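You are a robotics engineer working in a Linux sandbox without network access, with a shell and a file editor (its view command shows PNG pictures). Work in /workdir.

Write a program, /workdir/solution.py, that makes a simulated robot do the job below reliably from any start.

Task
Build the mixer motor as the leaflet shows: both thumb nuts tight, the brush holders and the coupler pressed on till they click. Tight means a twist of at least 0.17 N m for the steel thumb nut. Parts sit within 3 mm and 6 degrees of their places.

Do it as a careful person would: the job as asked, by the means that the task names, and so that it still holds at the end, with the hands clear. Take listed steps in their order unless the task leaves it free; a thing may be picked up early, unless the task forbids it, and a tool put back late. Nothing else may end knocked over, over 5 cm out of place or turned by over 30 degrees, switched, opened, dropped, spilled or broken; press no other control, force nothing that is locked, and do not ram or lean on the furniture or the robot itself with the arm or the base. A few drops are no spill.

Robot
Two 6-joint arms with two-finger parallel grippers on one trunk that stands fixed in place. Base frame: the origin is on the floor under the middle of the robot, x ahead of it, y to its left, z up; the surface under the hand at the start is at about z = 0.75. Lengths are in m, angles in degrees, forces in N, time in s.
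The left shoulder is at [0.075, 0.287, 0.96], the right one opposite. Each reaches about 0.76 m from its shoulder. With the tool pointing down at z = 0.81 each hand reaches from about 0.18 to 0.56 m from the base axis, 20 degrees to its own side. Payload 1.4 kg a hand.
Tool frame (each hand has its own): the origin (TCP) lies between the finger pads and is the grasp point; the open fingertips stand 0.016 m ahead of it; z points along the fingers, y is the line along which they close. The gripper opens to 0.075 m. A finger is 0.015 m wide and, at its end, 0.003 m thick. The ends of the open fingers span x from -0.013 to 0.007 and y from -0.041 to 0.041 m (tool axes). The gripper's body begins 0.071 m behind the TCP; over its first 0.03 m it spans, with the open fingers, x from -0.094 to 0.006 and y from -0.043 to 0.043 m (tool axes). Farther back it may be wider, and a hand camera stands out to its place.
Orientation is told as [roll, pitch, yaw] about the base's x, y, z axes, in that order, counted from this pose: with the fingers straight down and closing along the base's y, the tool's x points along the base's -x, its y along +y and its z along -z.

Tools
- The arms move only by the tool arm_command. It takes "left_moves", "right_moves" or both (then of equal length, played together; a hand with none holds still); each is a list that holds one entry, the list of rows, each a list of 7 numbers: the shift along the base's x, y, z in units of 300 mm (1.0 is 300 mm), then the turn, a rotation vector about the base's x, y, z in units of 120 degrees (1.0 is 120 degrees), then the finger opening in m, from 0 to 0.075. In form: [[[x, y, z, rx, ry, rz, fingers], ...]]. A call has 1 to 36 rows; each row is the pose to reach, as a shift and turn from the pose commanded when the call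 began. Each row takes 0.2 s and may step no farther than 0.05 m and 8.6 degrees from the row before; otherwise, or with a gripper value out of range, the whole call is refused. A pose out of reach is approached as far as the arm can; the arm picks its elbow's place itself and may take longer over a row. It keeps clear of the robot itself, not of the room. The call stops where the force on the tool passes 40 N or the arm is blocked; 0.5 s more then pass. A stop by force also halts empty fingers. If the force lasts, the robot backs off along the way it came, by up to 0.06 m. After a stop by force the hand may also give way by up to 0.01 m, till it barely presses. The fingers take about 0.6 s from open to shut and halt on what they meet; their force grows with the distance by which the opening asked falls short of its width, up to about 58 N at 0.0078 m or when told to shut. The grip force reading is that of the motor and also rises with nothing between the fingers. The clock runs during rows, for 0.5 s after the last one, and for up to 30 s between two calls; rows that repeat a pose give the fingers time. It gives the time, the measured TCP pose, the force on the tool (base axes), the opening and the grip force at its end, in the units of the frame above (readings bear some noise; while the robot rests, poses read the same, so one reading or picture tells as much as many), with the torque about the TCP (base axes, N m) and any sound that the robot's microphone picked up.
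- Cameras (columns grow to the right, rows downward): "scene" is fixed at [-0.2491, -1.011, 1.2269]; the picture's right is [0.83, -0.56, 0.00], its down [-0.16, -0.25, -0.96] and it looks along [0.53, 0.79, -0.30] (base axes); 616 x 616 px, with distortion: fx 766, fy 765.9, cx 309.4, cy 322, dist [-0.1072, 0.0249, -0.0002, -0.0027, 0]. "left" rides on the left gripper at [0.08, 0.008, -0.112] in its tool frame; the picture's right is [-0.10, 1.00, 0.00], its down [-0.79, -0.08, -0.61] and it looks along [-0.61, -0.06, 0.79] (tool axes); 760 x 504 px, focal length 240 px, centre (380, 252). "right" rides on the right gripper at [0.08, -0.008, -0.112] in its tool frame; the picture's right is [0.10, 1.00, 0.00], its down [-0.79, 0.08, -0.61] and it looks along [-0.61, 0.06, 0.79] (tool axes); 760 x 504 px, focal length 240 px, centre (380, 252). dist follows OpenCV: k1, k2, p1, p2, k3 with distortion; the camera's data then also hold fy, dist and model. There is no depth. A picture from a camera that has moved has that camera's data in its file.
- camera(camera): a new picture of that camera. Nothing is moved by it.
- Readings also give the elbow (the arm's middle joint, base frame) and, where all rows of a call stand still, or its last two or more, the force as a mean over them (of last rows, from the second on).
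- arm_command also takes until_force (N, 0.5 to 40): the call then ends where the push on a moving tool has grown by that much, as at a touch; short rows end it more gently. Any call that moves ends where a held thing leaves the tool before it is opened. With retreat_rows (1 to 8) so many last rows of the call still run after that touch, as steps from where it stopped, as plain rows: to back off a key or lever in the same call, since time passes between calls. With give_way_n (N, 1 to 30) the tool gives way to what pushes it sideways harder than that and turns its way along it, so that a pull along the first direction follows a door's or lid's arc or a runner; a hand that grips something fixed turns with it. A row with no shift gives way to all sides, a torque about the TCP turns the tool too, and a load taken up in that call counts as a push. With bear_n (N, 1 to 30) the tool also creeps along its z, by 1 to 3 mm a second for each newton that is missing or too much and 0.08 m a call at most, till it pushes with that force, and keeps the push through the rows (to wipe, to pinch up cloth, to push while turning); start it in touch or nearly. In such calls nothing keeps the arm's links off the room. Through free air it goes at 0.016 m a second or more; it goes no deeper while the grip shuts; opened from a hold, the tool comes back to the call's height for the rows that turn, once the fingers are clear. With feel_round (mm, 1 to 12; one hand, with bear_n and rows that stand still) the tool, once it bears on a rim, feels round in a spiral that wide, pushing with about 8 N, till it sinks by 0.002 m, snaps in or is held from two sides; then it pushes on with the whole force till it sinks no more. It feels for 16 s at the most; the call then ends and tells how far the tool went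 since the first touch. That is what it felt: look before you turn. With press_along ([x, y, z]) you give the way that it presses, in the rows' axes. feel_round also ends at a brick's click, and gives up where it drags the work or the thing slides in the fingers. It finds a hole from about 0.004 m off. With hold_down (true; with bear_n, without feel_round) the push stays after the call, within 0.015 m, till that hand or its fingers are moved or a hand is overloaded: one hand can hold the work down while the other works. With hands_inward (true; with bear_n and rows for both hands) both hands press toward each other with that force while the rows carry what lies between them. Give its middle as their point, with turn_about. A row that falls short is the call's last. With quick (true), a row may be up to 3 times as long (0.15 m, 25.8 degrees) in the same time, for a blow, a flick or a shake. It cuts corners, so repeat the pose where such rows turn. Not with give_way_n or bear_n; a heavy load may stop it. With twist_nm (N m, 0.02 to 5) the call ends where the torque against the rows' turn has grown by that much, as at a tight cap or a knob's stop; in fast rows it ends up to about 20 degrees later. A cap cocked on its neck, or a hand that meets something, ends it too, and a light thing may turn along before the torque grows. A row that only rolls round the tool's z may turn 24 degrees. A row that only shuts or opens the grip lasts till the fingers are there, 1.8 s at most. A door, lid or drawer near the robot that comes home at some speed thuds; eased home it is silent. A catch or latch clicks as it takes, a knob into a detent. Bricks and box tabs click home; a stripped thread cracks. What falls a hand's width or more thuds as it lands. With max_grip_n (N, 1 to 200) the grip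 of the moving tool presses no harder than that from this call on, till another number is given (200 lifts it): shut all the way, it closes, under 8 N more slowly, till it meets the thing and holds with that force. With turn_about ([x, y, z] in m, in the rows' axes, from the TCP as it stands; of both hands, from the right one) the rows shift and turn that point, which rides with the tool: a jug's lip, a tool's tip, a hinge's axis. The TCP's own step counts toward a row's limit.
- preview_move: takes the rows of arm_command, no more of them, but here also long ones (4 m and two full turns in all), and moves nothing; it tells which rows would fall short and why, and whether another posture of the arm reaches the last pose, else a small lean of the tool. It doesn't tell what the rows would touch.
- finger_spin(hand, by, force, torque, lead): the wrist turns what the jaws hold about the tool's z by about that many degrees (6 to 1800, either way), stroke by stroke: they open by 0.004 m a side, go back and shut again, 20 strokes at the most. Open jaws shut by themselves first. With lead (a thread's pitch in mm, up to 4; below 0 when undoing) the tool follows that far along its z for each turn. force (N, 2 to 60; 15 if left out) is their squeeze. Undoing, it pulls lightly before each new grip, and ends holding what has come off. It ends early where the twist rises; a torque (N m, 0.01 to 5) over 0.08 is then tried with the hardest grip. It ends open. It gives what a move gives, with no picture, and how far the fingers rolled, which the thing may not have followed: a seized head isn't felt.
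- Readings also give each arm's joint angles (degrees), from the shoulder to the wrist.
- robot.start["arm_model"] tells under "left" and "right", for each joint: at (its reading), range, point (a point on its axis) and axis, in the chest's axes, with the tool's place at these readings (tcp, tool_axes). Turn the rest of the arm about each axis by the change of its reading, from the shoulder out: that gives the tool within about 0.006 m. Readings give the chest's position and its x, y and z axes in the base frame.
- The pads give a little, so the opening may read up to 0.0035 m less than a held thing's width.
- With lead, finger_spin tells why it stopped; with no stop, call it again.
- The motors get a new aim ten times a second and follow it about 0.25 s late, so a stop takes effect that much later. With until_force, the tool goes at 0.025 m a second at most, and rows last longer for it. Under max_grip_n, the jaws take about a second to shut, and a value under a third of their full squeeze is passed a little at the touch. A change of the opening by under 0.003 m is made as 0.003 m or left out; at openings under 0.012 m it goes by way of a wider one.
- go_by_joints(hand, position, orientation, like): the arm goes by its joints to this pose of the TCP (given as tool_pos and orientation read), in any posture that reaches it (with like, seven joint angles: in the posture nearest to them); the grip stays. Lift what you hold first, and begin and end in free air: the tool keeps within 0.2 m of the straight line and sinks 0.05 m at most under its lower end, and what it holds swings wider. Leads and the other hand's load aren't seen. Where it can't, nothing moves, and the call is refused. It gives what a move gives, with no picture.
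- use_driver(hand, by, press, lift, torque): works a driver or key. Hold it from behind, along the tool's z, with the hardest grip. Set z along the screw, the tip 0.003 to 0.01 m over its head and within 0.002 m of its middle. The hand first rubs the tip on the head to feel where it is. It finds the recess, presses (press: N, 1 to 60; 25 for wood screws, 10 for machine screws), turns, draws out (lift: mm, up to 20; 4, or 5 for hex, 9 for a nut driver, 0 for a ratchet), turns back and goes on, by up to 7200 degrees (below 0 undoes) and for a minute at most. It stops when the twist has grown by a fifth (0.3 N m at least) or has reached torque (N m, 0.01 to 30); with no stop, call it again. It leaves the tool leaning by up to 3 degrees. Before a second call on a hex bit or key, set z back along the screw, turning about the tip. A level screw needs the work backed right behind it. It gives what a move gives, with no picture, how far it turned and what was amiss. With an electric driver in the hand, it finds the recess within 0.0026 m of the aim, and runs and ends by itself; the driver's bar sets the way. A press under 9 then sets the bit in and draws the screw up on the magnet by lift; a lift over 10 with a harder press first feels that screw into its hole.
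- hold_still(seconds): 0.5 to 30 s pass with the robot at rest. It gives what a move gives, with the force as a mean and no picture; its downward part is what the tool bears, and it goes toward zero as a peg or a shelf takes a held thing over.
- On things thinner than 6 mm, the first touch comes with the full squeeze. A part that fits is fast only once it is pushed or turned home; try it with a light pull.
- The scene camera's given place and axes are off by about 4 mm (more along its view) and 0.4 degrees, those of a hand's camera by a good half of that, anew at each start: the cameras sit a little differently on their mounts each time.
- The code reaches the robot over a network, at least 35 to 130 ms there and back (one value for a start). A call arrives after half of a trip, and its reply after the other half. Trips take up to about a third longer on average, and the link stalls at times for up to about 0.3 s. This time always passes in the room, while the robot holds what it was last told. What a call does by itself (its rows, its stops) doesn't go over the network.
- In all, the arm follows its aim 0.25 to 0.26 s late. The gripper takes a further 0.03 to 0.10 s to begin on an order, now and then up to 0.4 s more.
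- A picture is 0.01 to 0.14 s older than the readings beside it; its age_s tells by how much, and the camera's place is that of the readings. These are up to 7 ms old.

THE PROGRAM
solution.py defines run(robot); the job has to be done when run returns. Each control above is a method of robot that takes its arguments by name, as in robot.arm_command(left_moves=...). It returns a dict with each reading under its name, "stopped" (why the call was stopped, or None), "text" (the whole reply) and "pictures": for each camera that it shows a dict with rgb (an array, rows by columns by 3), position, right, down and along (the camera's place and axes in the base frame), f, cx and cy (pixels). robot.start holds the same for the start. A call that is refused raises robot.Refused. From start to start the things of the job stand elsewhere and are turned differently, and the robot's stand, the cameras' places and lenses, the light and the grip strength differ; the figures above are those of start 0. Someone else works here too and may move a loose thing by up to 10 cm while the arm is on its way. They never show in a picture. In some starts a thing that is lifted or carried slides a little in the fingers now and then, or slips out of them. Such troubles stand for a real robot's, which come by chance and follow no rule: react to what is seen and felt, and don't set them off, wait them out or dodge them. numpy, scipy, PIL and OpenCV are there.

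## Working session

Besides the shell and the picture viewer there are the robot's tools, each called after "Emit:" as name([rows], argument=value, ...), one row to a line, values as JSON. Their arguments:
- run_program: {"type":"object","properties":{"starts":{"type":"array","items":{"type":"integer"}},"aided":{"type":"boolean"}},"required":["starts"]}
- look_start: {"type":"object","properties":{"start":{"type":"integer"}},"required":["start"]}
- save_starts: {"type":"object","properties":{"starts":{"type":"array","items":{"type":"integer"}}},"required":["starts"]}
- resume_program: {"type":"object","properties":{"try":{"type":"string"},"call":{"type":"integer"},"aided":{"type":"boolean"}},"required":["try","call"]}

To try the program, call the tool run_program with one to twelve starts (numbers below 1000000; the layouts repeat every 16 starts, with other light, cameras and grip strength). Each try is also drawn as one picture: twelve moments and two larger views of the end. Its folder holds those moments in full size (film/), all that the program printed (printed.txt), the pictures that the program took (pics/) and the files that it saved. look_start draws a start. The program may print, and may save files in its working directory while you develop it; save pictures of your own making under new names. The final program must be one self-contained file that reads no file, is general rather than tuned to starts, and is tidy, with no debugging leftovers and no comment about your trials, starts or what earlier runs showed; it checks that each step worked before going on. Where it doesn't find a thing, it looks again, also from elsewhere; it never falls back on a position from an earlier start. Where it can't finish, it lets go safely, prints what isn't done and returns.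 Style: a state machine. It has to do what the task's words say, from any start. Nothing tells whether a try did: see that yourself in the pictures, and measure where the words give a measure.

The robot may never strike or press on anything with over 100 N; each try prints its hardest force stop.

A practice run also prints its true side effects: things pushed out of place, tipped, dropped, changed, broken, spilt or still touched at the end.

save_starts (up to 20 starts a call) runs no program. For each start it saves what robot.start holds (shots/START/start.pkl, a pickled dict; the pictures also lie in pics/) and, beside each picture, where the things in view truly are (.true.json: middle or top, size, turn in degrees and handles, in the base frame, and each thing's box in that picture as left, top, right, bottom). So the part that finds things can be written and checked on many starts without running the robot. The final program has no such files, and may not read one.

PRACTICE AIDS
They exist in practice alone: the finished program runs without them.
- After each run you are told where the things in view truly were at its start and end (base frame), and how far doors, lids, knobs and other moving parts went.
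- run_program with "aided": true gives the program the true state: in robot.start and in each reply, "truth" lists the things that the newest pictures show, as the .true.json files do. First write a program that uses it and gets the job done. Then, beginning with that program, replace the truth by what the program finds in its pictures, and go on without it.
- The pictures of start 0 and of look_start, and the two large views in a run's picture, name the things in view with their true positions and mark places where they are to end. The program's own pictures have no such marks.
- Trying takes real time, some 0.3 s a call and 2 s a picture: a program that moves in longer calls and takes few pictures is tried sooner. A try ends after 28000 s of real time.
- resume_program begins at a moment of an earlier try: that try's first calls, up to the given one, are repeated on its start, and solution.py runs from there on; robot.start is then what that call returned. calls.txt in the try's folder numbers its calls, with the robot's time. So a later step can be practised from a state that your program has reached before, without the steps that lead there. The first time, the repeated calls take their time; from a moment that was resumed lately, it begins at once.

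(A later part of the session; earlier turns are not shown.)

```bash
cd /workdir; ls; wc -l src/*.py dev/*.py
```

```text
dev
pics
runs
shots
solution.py
src
start0
    90 src/a_geometry.py
   118 src/b_shape.py
   157 src/c_catalog.py
   130 src/d_arm.py
   122 src/e_view.py
   112 src/f_calibrate.py
   145 src/g_fit.py
   149 src/h_find.py
   129 src/i_hand.py
   139 src/j_world.py
   162 src/k_plan.py
   272 src/l_job.py
     5 dev/build.py
     1 dev/cfg.py
    49 dev/collect.py
    37 dev/dims.py
    27 dev/gt.py
    97 dev/harness.py
    25 dev/layouts.py
   113 dev/lib.py
    87 dev/meas.py
    52 dev/model_test.py
    57 dev/off.py
    64 dev/sfm.py
    26 dev/t1.py
    11 dev/t10.py
     3 dev/t11.py
    11 dev/t2.py
    18 dev/t3.py
    19 dev/t4.py
     9 dev/t5.py
    11 dev/t6.py
     9 dev/t7.py
     7 dev/t8.py
    27 dev/t9.py
    15 dev/tile.py
  2505 total
```

```bash
cd /workdir; cat src/a_geometry.py src/b_shape.py src/c_catalog.py src/d_arm.py
```

```text
from dataclasses import dataclass
from enum import Enum, auto
from functools import cached_property, lru_cache
from itertools import product

import cv2
import numpy as np
from scipy import sparse
from scipy.sparse.csgraph import connected_components
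from scipy.spatial import ConvexHull, cKDTree
from scipy.spatial.transform import Rotation

MM = 1e-3
UP = np.array([0.0, 0.0, 1.0])
BENCH = 0.75
STEP = np.array([MM, MM, MM, np.radians(1), np.radians(1), np.radians(1)])      # a pose step in mm and degrees


# ---------------------------------------------------------------- geometry

def pose(rotation=np.eye(3), position=(0, 0, 0)):
    T = np.zeros(np.broadcast_shapes(np.shape(rotation)[:-2], np.shape(position)[:-1]) + (4, 4))
    T[..., :3, :3], T[..., :3, 3], T[..., 3, 3] = rotation, position, 1
    return T


def turn(vector):
    return Rotation.from_rotvec(vector).as_matrix()


def turn_vector(rotation):
    return Rotation.from_matrix(rotation).as_rotvec()


def about(axis, degrees):
    c, s = np.cos(np.radians(degrees)), np.sin(np.radians(degrees))
    i, j = (("xyz".index(axis) + k) % 3 for k in (1, 2))
    R = np.tile(np.eye(3), np.shape(degrees) + (1, 1))
    R[..., i, i], R[..., i, j], R[..., j, i], R[..., j, j] = c, -s, s, c
    return R


def inverse(T):
    return np.linalg.inv(T)


def carry(T, points):
    """Points given in T's axes, in the axes that T is given in. With many T, one set of points for each."""
    origin = T[:3, 3] if T.ndim == 2 else T[..., None, :3, 3]
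    return np.asarray(points) @ np.swapaxes(T[..., :3, :3], -1, -2) + origin


def shifted(T, shift):
    return pose(T[..., :3, :3], T[..., :3, 3] + shift)


def nudged(T, step):
    """T shifted by step[:3] and turned about its own origin by step[3:]."""
    return pose(turn(step[..., 3:]) @ T[..., :3, :3], T[..., :3, 3] + step[..., :3])


def gap(A, B):
    """The step that nudges A to B."""
    turning = turn_vector(B[..., :3, :3] @ np.swapaxes(A[..., :3, :3], -1, -2))
    return np.concatenate([B[..., :3, 3] - A[..., :3, 3], turning], -1)


def heading(T):
    return angle(T[..., 1, 0], T[..., 0, 0])


def angle(y, x):
    return np.degrees(np.arctan2(y, x))


def wrap(degrees, period=360):
    return (degrees + period / 2) % period - period / 2


def length(v):
    return np.linalg.norm(v, axis=-1)


def unit(v):
    return v / np.maximum(length(v), 1e-12)[..., None]


def half_spaces(points):
    """Rows [n, d] of the convex hull of points: n.p + d < 0 inside."""
    return np.unique(ConvexHull(points).equations.round(7), axis=0)


# ---------------------------------------------------------------- shapes

class Shape:
    """Edges, solids and colour marks of a thing. Built in mm, kept in m."""

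    def __init__(self, spacing=2.0):
        self.spacing = spacing
        self.points, self.tangents, self.skin = np.zeros((3, 0, 3))
        self.barrels, self.solids, self.colour, self.marks = [], [], None, None

    def _edge(self, points, tangents):
        self.points = np.vstack([self.points, points * MM])
        self.tangents = np.vstack([self.tangents, tangents])
        return self

    def line(self, a, b):
        a, b = np.array(a, float), np.array(b, float)
        n = max(1, round(length(b - a) / self.spacing))
        return self._edge(a + (b - a) * (np.arange(n)[:, None] + 0.5) / n, np.tile(unit(b - a), (n, 1)))

    def loop(self, corners, *heights):
        for z in heights:
            for a, b in zip(corners, np.roll(corners, -1, 0)):
                self.line([*a, z], [*b, z])
        return self

    def posts(self, corners, z0, z1):
        for corner in corners:
            self.line([*corner, z0], [*corner, z1])
        return self

    def circle(self, r, *heights, at=(0, 0), arc=(0, 360)):
        span = arc[1] - arc[0]
        n = max(round(12 * span / 360), round(np.radians(span) * r / self.spacing))
        a = np.radians(arc[0] + span * (np.arange(n) + 0.5) / n)
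        for z in heights:
            self._edge(np.c_[at[0] + r * np.cos(a), at[1] + r * np.sin(a), np.full(n, z)],
                       np.c_[-np.sin(a), np.cos(a), np.zeros(n)])
        return self

    def prism(self, corners, z0, z1):
        """A convex solid: it hides what lies behind it and is in the gripper's way."""
        self.solids.append(half_spaces(np.array([[*c, z] for c in corners for z in (z0, z1)]) * MM))
        middle = np.mean(corners, 0)
        rim = np.vstack([spaced(a, b, 7)[:-1] for a, b in zip(corners, np.roll(corners, -1, 0))])
        rings = int(length(rim - middle).min() / 9) + 1
        lid = np.vstack([middle + (rim - middle) * k / rings for k in range(1, rings + 1)])
        layers = [np.c_[rim, np.full(len(rim), z)] for z in spaced(z0, z1, 8)[:-1]] + [np.c_[lid, np.full(len(lid), z1)]]
        self.skin = np.vstack([self.skin] + [layer * MM for layer in layers])
        return self

    def barrel(self, r, z0, z1, at=(0, 0)):
        """An upright cylinder; its two outline edges depend on the view."""
        heights = spaced(z0, z1, min(self.spacing, (z1 - z0) / 3))[1:-1]
        self.barrels.append((np.array([[*at, z] for z in heights]) * MM, r * MM))
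        return self.prism(ring(r, 6 if r < 5 else 12, at), z0, z1)

    def paint(self, colour, corners, *heights):
        self.colour, self.marks = np.array(colour), np.array([[*c, z] for c in corners for z in heights]) * MM
        return self

    def join(self, other, T):
        """Takes in another shape, placed at T."""
        self._edge(carry(T, other.points) / MM, other.tangents @ T[:3, :3].T)
        self.skin = np.vstack([self.skin, carry(T, other.skin)])
        self.barrels += [(carry(T, centres), r) for centres, r in other.barrels]
        self.solids += [planes @ inverse(T) for planes in other.solids]
        return self

    def outline(self, eye):
        """Edge points and tangents that show from eye, in the shape's own axes."""
        points, tangents = [self.points], [self.tangents]
        for centres, r in self.barrels:
            axis = unit(centres[-1] - centres[0])
            across = np.cross(axis, eye - centres[0])
            c = r / max(length(across), r)
            for side in (1, -1):
                points.append(centres + r * (c * np.cross(unit(across), axis) + side * np.sqrt(1 - c * c) * unit(across)))
                tangents.append(np.tile(axis, (len(centres), 1)))
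        points, tangents = np.vstack(points), np.vstack(tangents)
        shown = ~hidden(eye, points, self.solids)
        return points[shown], tangents[shown]


def spaced(a, b, step):
    """Even steps from a to b, both included."""
    return np.linspace(a, b, int(np.ceil(np.linalg.norm(np.subtract(b, a)) / step)) + 1)


def ring(r, n, at=(0, 0)):
    a = np.arange(n) * 2 * np.pi / n
    return np.c_[at[0] + r * np.cos(a), at[1] + r * np.sin(a)]


def rectangle(half_x, half_y, at=(0, 0)):
    return mirrored([(half_x, half_y)]) + at


def mirrored(quarter):
    """A polygon from the corners of its first quadrant."""
    q = np.array(quarter, float)
    return np.vstack([q, q[::-1] * [-1, 1], -q, q[::-1] * [1, -1]])


def hidden(eye, points, solids, skin=0.6 * MM):
    """Which points lie behind one of the convex solids (shrunk by skin), seen from eye."""
    out = np.zeros(len(points), bool)
    for planes in solids:
        start = planes[:, :3] @ eye + planes[:, 3] + skin
        slope = (points - eye) @ planes[:, :3].T
        slope[np.abs(slope) < 1e-9] = 1e-9
        cut = -start / slope
        enter = np.where(slope < 0, cut, 0).max(1)
        leave = np.where(slope > 0, cut, 1).min(1)
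        out |= enter < np.minimum(leave, 1)
    return out


# ---------------------------------------------------------------- the parts

STUD_X, STUD_TOP, SOCKET_Y = 40, 108, 28      # mm, in the frame's axes
PLANK = 8                                     # mm, the peg board's thickness
RED, GOLD, NAVY, COPPER = (180, 93, 78), (102, 73, 34), (56, 59, 80), (168, 95, 55)
STEEL, SLATE, BLACK = (175, 171, 162), (72, 66, 61), (52, 42, 32)


def frame_shape():
    plate = mirrored([(64.3, 38.5), (62.7, 42.7), (58.5, 44.25)])
    shape = Shape(3.0).loop(plate, 2.4, 12.6).prism(plate, 0, 13.2)
    shape.spacing = 2.0
    shape.circle(17, 23.2).circle(13.2, 22.4).circle(6, 18.5).barrel(16.9, 14, 18.5).prism(ring(13, 8), 18, 18.7)
    for side in (1, -1):
        block = rectangle(9.95, 11.45, (0, side * SOCKET_Y))
        shape.loop(block, 14.2, 28.9).loop(rectangle(5.2, 7.2, (0, side * SOCKET_Y)), 29.8).prism(block, 14, 29.4)
        shape.barrel(2.87, 14, STUD_TOP - 3, (side * STUD_X, 0)).circle(1.5, STUD_TOP - 0.3, at=(side * STUD_X, 0))
        shape.prism(ring(1.5, 3, (side * STUD_X, 0)), STUD_TOP - 3, STUD_TOP)
    return shape


def bearing_shape():
    shape = Shape().circle(12.9, 0.5, 9.4).barrel(12.9, 0.3, 9.6)
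    return shape.circle(10.35, 0, 10).circle(6.9, 0, 10).circle(4.3, 0.6, 9.4).paint(RED, ring(8.6, 12), 0, 10)


def pillar_shape(height, colour):
    shape = Shape().circle(6.87, 0.6, height - 0.7).circle(3.5, 0.5, height - 0.5).barrel(6.9, 0.3, height - 0.3)
    return shape.paint(colour, ring(6.9, 12), 0.35 * height, 0.65 * height)


def holder_shape():
    body, peg = rectangle(7.3, 11.7), rectangle(4.1, 6.8)
    shape = Shape().loop(body, 9.5, 22.7).posts(body, 10.5, 21.5).prism(rectangle(7.6, 11.9), 9.2, 22.8)
    shape.loop(peg, 0.3).posts(peg, 1, 9).prism(peg, 0, 9)
    for side, (half, y) in product((1, -1), ((4.1, 14.0), (2.5, 15.4))):
        face = [(x, side * y, z) for x, z in rectangle(half, half, (0, 16.1))]
        for a, b in zip(face, face[1:] + face[:1]):
            shape.line(a, b)
    return shape.prism(rectangle(4.1, 14.2), 12, 20.2).paint(SLATE, rectangle(7.8, 6), 12, 16, 20)


def stator_shape():
    core = mirrored([(47.9, 8.9), (21.8, 27.9)])
    shape = Shape(2.5).loop(core, 6.5, 25.8).posts(core, 7, 25).prism(core, 6.3, 26.2).circle(18.25, 6.3, 26.3)
    for side in (1, -1):
        shape.circle(3.1, 6.3, 26.3, at=(side * STUD_X, 0))
        winding = [(x, side * y) for x, y in ((-18, 17), (-9, 26), (9, 26), (18, 17))]
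        shape.prism(winding, 26.2, 32).prism(winding, 1, 6.3)
    return shape


def armature_shape():
    shape = Shape().barrel(4, 2, 10).barrel(6.5, 10, 13).barrel(10, 13, 27).barrel(16, 28, 33)
    shape.barrel(17, 33.5, 54).barrel(15.4, 54, 61).barrel(6.5, 64, 73).barrel(3.95, 73, 121.5)
    shape.circle(10, 13).circle(17, 34, 54).circle(15.4, 61).circle(6.5, 73).circle(3.0, 122.7)
    return shape.paint(COPPER, ring(11, 12), 63)


def bridge_shape():
    plate = mirrored([(50, 8), (14, 19)])
    shape = Shape(2.5).loop(plate, 0.2, 6.8).prism(plate, 0, 7)
    shape.circle(16.86, 12.3).circle(13.25, 11.2).prism(ring(16.86, 12), 7, 11.3)
    for side in (1, -1):
        shape.circle(3.2, 0, 7, at=(side * STUD_X, 0))
    return shape


def nut_shape():
    shape = Shape().circle(12.5, 4.5, 13.3).circle(2.95, 0.3, 13.6).barrel(12.5, 4.5, 13.7).barrel(7, 0, 4.5)
    return shape.paint(STEEL, ring(8.6, 12), 14)


def fan_shape():
    shape = Shape().circle(27.2, 8.4).circle(8.8, 17.2).circle(4.4, 17.8).prism(ring(27, 16), 6.3, 8.4)
    shape.prism(ring(8.5, 8), 0, 17.5)
    for direction in ring(1, 12):
        shape.line([*direction * 11, 18.4], [*direction * 26, 18.4])
    shape.skin = np.vstack([shape.skin, np.c_[ring(27, 24), np.full(24, 18)] * MM])
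    return shape


def coupler_shape():
    shape = Shape().circle(14.8, 0.7, 15).barrel(14.85, 0.3, 15.3).prism(ring(11, 8), 15.3, 18)
    return shape.paint(BLACK, ring(14.85, 12), 5, 10)


def board_shape():
    plank, block = rectangle(99.7, 21.7), rectangle(21.7, 21.7, (78, 0))
    shape = Shape(3.0).loop(plank, 0.3, 7.8).prism(plank, 0, PLANK).loop(block, 21.8).prism(block, 8, 22)
    for x in (-82, -44, -6, 32):
        shape.barrel(2.7, 8, 22, (x, 0))
    return shape.circle(4.4, 22, at=(78, 0))


@dataclass(eq=False)
class Kind:
    name: str
    shape: Shape
    height: float                   # mm
    count: int = 1
    period: float = 0               # degrees after which it looks the same; 0 if it is round
    rests: tuple = ((0, 0),)        # how it can lie: turn about its y, height of its origin (mm)
    reversible: bool = False        # the same upside down

    def __post_init__(self):
        self.radius = length(self.shape.skin[:, :2]).max()
        self.middle = np.array([0, 0, self.height / 2 * MM])
        self.extent = length(self.shape.skin - self.middle).max()

    def resting(self, rest, yaw, spot):
        """Its pose with its middle over spot."""
        tip, lift = rest
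        R = about("z", yaw) @ about("y", tip)
        return pose(R, np.append(spot, BENCH + lift * MM) - (R @ self.middle) * [1, 1, 0])


FRAME = Kind("frame", frame_shape(), STUD_TOP, period=180)
BEARING = Kind("bearing", bearing_shape(), 10, 2, rests=((0, 0), (90, 13)), reversible=True)
HOLDER = Kind("brush holder", holder_shape(), 23, 2, 180, rests=((90, 7.9), (0, 0), (180, 23)))
BRASS = Kind("brass pillar", pillar_shape(38, GOLD), 38, 2, rests=((0, 0), (90, 7)), reversible=True)
STATOR = Kind("stator", stator_shape(), 33, period=180)
ARMATURE = Kind("armature", armature_shape(), 123, rests=((0, 0), (90, 17)))
BLUE = Kind("blue pillar", pillar_shape(20, NAVY), 20, 2, rests=((0, 0), (90, 7)), reversible=True)
BRIDGE = Kind("bridge", bridge_shape(), 13, period=180)
NUT = Kind("thumb nut", nut_shape(), 14, 2, rests=((0, 0), (90, 12.5), (180, 14)))
FAN = Kind("fan", fan_shape(), 18, period=30)
COUPLER = Kind("coupler", coupler_shape(), 18, rests=((0, 0), (90, 15), (180, 18)))
BOARD = Kind("peg board", board_shape(), 22, period=360)
KINDS = (FRAME, BOARD, STATOR, BRIDGE, FAN, ARMATURE, BEARING, COUPLER, HOLDER, NUT, BRASS, BLUE)


@dataclass(eq=False)
class Thing:
    kind: Kind
    pose: np.ndarray
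    rest: tuple = (0, 0)

    @property
    def settled(self):
        """Its pose, put exactly at the height and tilt of its rest."""
        return self.kind.resting(self.rest, angle(-self.pose[0, 1], self.pose[1, 1]), self.middle[:2])

    @property
    def middle(self):
        return carry(self.pose, self.kind.middle)

    @property
    def skin(self):
        return carry(self.pose, self.kind.shape.skin)

    @property
    def turns(self):
        """Whether a turn about the vertical changes its looks."""
        return self.kind.period > 0 or abs(self.pose[2, 2]) < 0.9


# ---------------------------------------------------------------- arm kinematics

SIDES = {"left": 1, "right": -1}
DOWN = np.diag([-1.0, 1.0, -1.0])       # tool axes with the fingers straight down
SHOULDER_OUT, UPPER_ARM, FOREARM, WRIST_LINK = 0.02, 0.264, 0.2523, 0.0739
WRIST_TO_TCP = np.array([0.044, 0.0, 0.1664])
WIDEST = 0.075


def arm_root(hand):
    return np.array([0.06, 0.3 * SIDES[hand], 0.96])


def tool_axes(yaw, pitch=0.0, lean=0.0):
    """Fingers down, turned by yaw; pitch lowers the hand camera, lean rolls sideways."""
    return about("z", yaw) @ about("y", -np.asarray(pitch)) @ about("x", lean) @ DOWN


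def joints_for(hand, T):
    """Swing, upper arm and forearm elevation, pitch, lean and roll in degrees. Out of reach, the arm is stretched."""
    R = T[..., :3, :3]
    wrist = T[..., :3, 3] - R @ WRIST_TO_TCP - arm_root(hand)
    swing = angle(wrist[..., 1], wrist[..., 0])
    R = about("z", -swing) @ R
    pitch = angle(R[..., 0, 2], -R[..., 2, 2])
    lean = np.degrees(np.arcsin(np.clip(R[..., 1, 2], -1, 1)))
    roll = angle(-R[..., 1, 0], R[..., 1, 1])
    out = length(wrist[..., :2]) - SHOULDER_OUT - WRIST_LINK * np.sin(np.radians(pitch))
    up = wrist[..., 2] + WRIST_LINK * np.cos(np.radians(pitch))
    span = np.hypot(out, up)
    fold = (span ** 2 + UPPER_ARM ** 2 - FOREARM ** 2) / (2 * span * UPPER_ARM)
    upper = np.arctan2(up, out) + np.arccos(np.clip(fold, -1, 1))
    fore = angle(up - UPPER_ARM * np.sin(upper), out - UPPER_ARM * np.cos(upper))
    return np.stack([swing, np.degrees(upper), fore, pitch, lean, roll], -1)


def chain(hand, q):
    """The tool pose, and the places of shoulder, elbow, forearm's end and wrist."""
    swing, upper, fore, pitch, lean, roll = np.moveaxis(q, -1, 0)
    plane = about("z", swing)
    points = [arm_root(hand) + SHOULDER_OUT * plane[..., 0]]
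    for link, elevation in ((UPPER_ARM, upper), (FOREARM, fore), (WRIST_LINK, pitch - 90)):
        points.append(points[-1] + link * (plane @ about("y", -elevation))[..., 0])
    R = tool_axes(swing, pitch, lean) @ about("z", -roll)
    return pose(R, points[-1] + R @ WRIST_TO_TCP), np.stack(points, -2)


def joint_room(hand, q):
    """Degrees left to the nearest joint limit; negative where the pose cannot be had."""
    swing, upper, fore, pitch, lean, roll = np.moveaxis(q, -1, 0)
    room = np.stack([100 - np.abs(swing), 135 - upper, (upper - fore - 8) / 2, 161 - upper + fore,
                     88 - np.abs(76.24 + fore - pitch), 88 - np.abs(lean), 118 - np.abs(roll)])
    return room.min(0)


def camera_mount(hand):
    side = SIDES[hand]
    along, right = unit(np.array([-0.08, -0.008 * side, 0.104])), unit(np.array([-0.1 * side, 1, 0]))
    return pose(np.c_[right, np.cross(along, right), along], [0.08, 0.008 * side, -0.1115])


# ---------------------------------------------------------------- the gripper's bulk (tool axes)

def finger_corners(profile):
    """The finger on the +y side, shut; it thickens from the tip to its root."""
    return np.array([(x, y, z) for x, z in profile for y in (0, np.interp(-z, [-16, 0, 55], [3, 6, 20.5]))]) * MM


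def box_corners(x0, x1, half_y, z0, z1):
    return np.array([(x, y, z) for x in (x0, x1) for y in (-half_y, half_y) for z in (z0, z1)]) * MM


FINGER = [finger_corners([(6.5, 16), (-5, 16), (-38, -20), (-38, -68), (6.5, -68), (6.5, -55)]),
          finger_corners([(-36, -18), (-96, -51), (-96, -68), (-36, -68), (-36, -55)])]
BODY = [box_corners(-94, 6, 47, -101, -68), box_corners(-75, -13, 31, -200, -100)]
CAMERA = [box_corners(72, 105, 24, -140, -106), box_corners(-15, 75, 12, -132, -114)]


def gripper_pieces(opening):
    fingers = [(piece + [0, opening / 2, 0]) * [1, side, 1] for side in (1, -1) for piece in FINGER]
    return fingers + BODY


@lru_cache(maxsize=None)
def gripper_solids(opening_mm):
    return [half_spaces(piece) for piece in gripper_pieces(opening_mm * MM)]


# ---------------------------------------------------------------- what the readings miss

class Calibration:
    """Joint offsets, sag, and the errors of an arm's root and camera mount (degrees and mm)."""

    USUAL = np.r_[np.zeros(6), 0.04, 0.04, 0.45, 0.82, 0, 0, 0.5, 0, -0.8, 0, np.zeros(6)]
    SPREAD = np.r_[0.3, 0.6, 0.7, 2.3, 1.5, 2.8, 0.015, 0.02, 0.15, 0.1,
                   0.5, 0.5, 0.9, 0.2, 0.35, 0.3, 1.7, 1.5, 2.0, 0.2, 0.2, 0.2]

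    def __init__(self, hand, values=USUAL):
        self.hand, self.values = hand, values
        anchor = pose(DOWN, [0.39, 0.3 * SIDES[hand], 0.88])        # mid-reach, where the read position is right
        q = joints_for(hand, anchor)
        self.root = (nudged(pose(position=anchor[:3, 3]), values[10:16] * STEP)
                     @ pose(position=-chain(hand, q + self.bend(q))[0][:3, 3]))
        self.mount = nudged(camera_mount(hand), values[16:22] * STEP)

    def bend(self, q):
        """By how much the true joints differ from the read ones."""
        T, points = chain(self.hand, q)
        plane = about("z", q[..., 0])
        hand_middle = T[..., :3, 3] + T[..., :3, :3] @ [-0.035, 0, -0.09]
        out = (np.concatenate([points, hand_middle[..., None, :]], -2) * plane[..., None, :, 0]).sum(-1)
        weights = np.array([0, 11.8, 8.8, 3.9, 7.8])
        loads = [-(out[..., k + 1:] - out[..., k, None]) @ weights[k + 1:] for k in range(3)]
        lean_axis = (plane @ about("y", -q[..., 3]))[..., 0]
        loads.append((np.cross(hand_middle - points[..., 3, :], -weights[-1] * UP) * lean_axis).sum(-1))
        bend = np.broadcast_to(self.values[:6], q.shape).copy()
        bend[..., 1:5] += np.stack(loads, -1) * self.values[6:10]
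        bend[..., 1:4] = np.cumsum(bend[..., 1:4], -1)
        return bend

    def tool_at(self, q):
        """The true tool pose at these read joints."""
        return self.root @ chain(self.hand, q + self.bend(q))[0]

    def joints_for(self, T):
        """The joints to be read with the tool truly at T."""
        true = joints_for(self.hand, inverse(self.root) @ T)
        return true - self.bend(true - self.bend(true))
```

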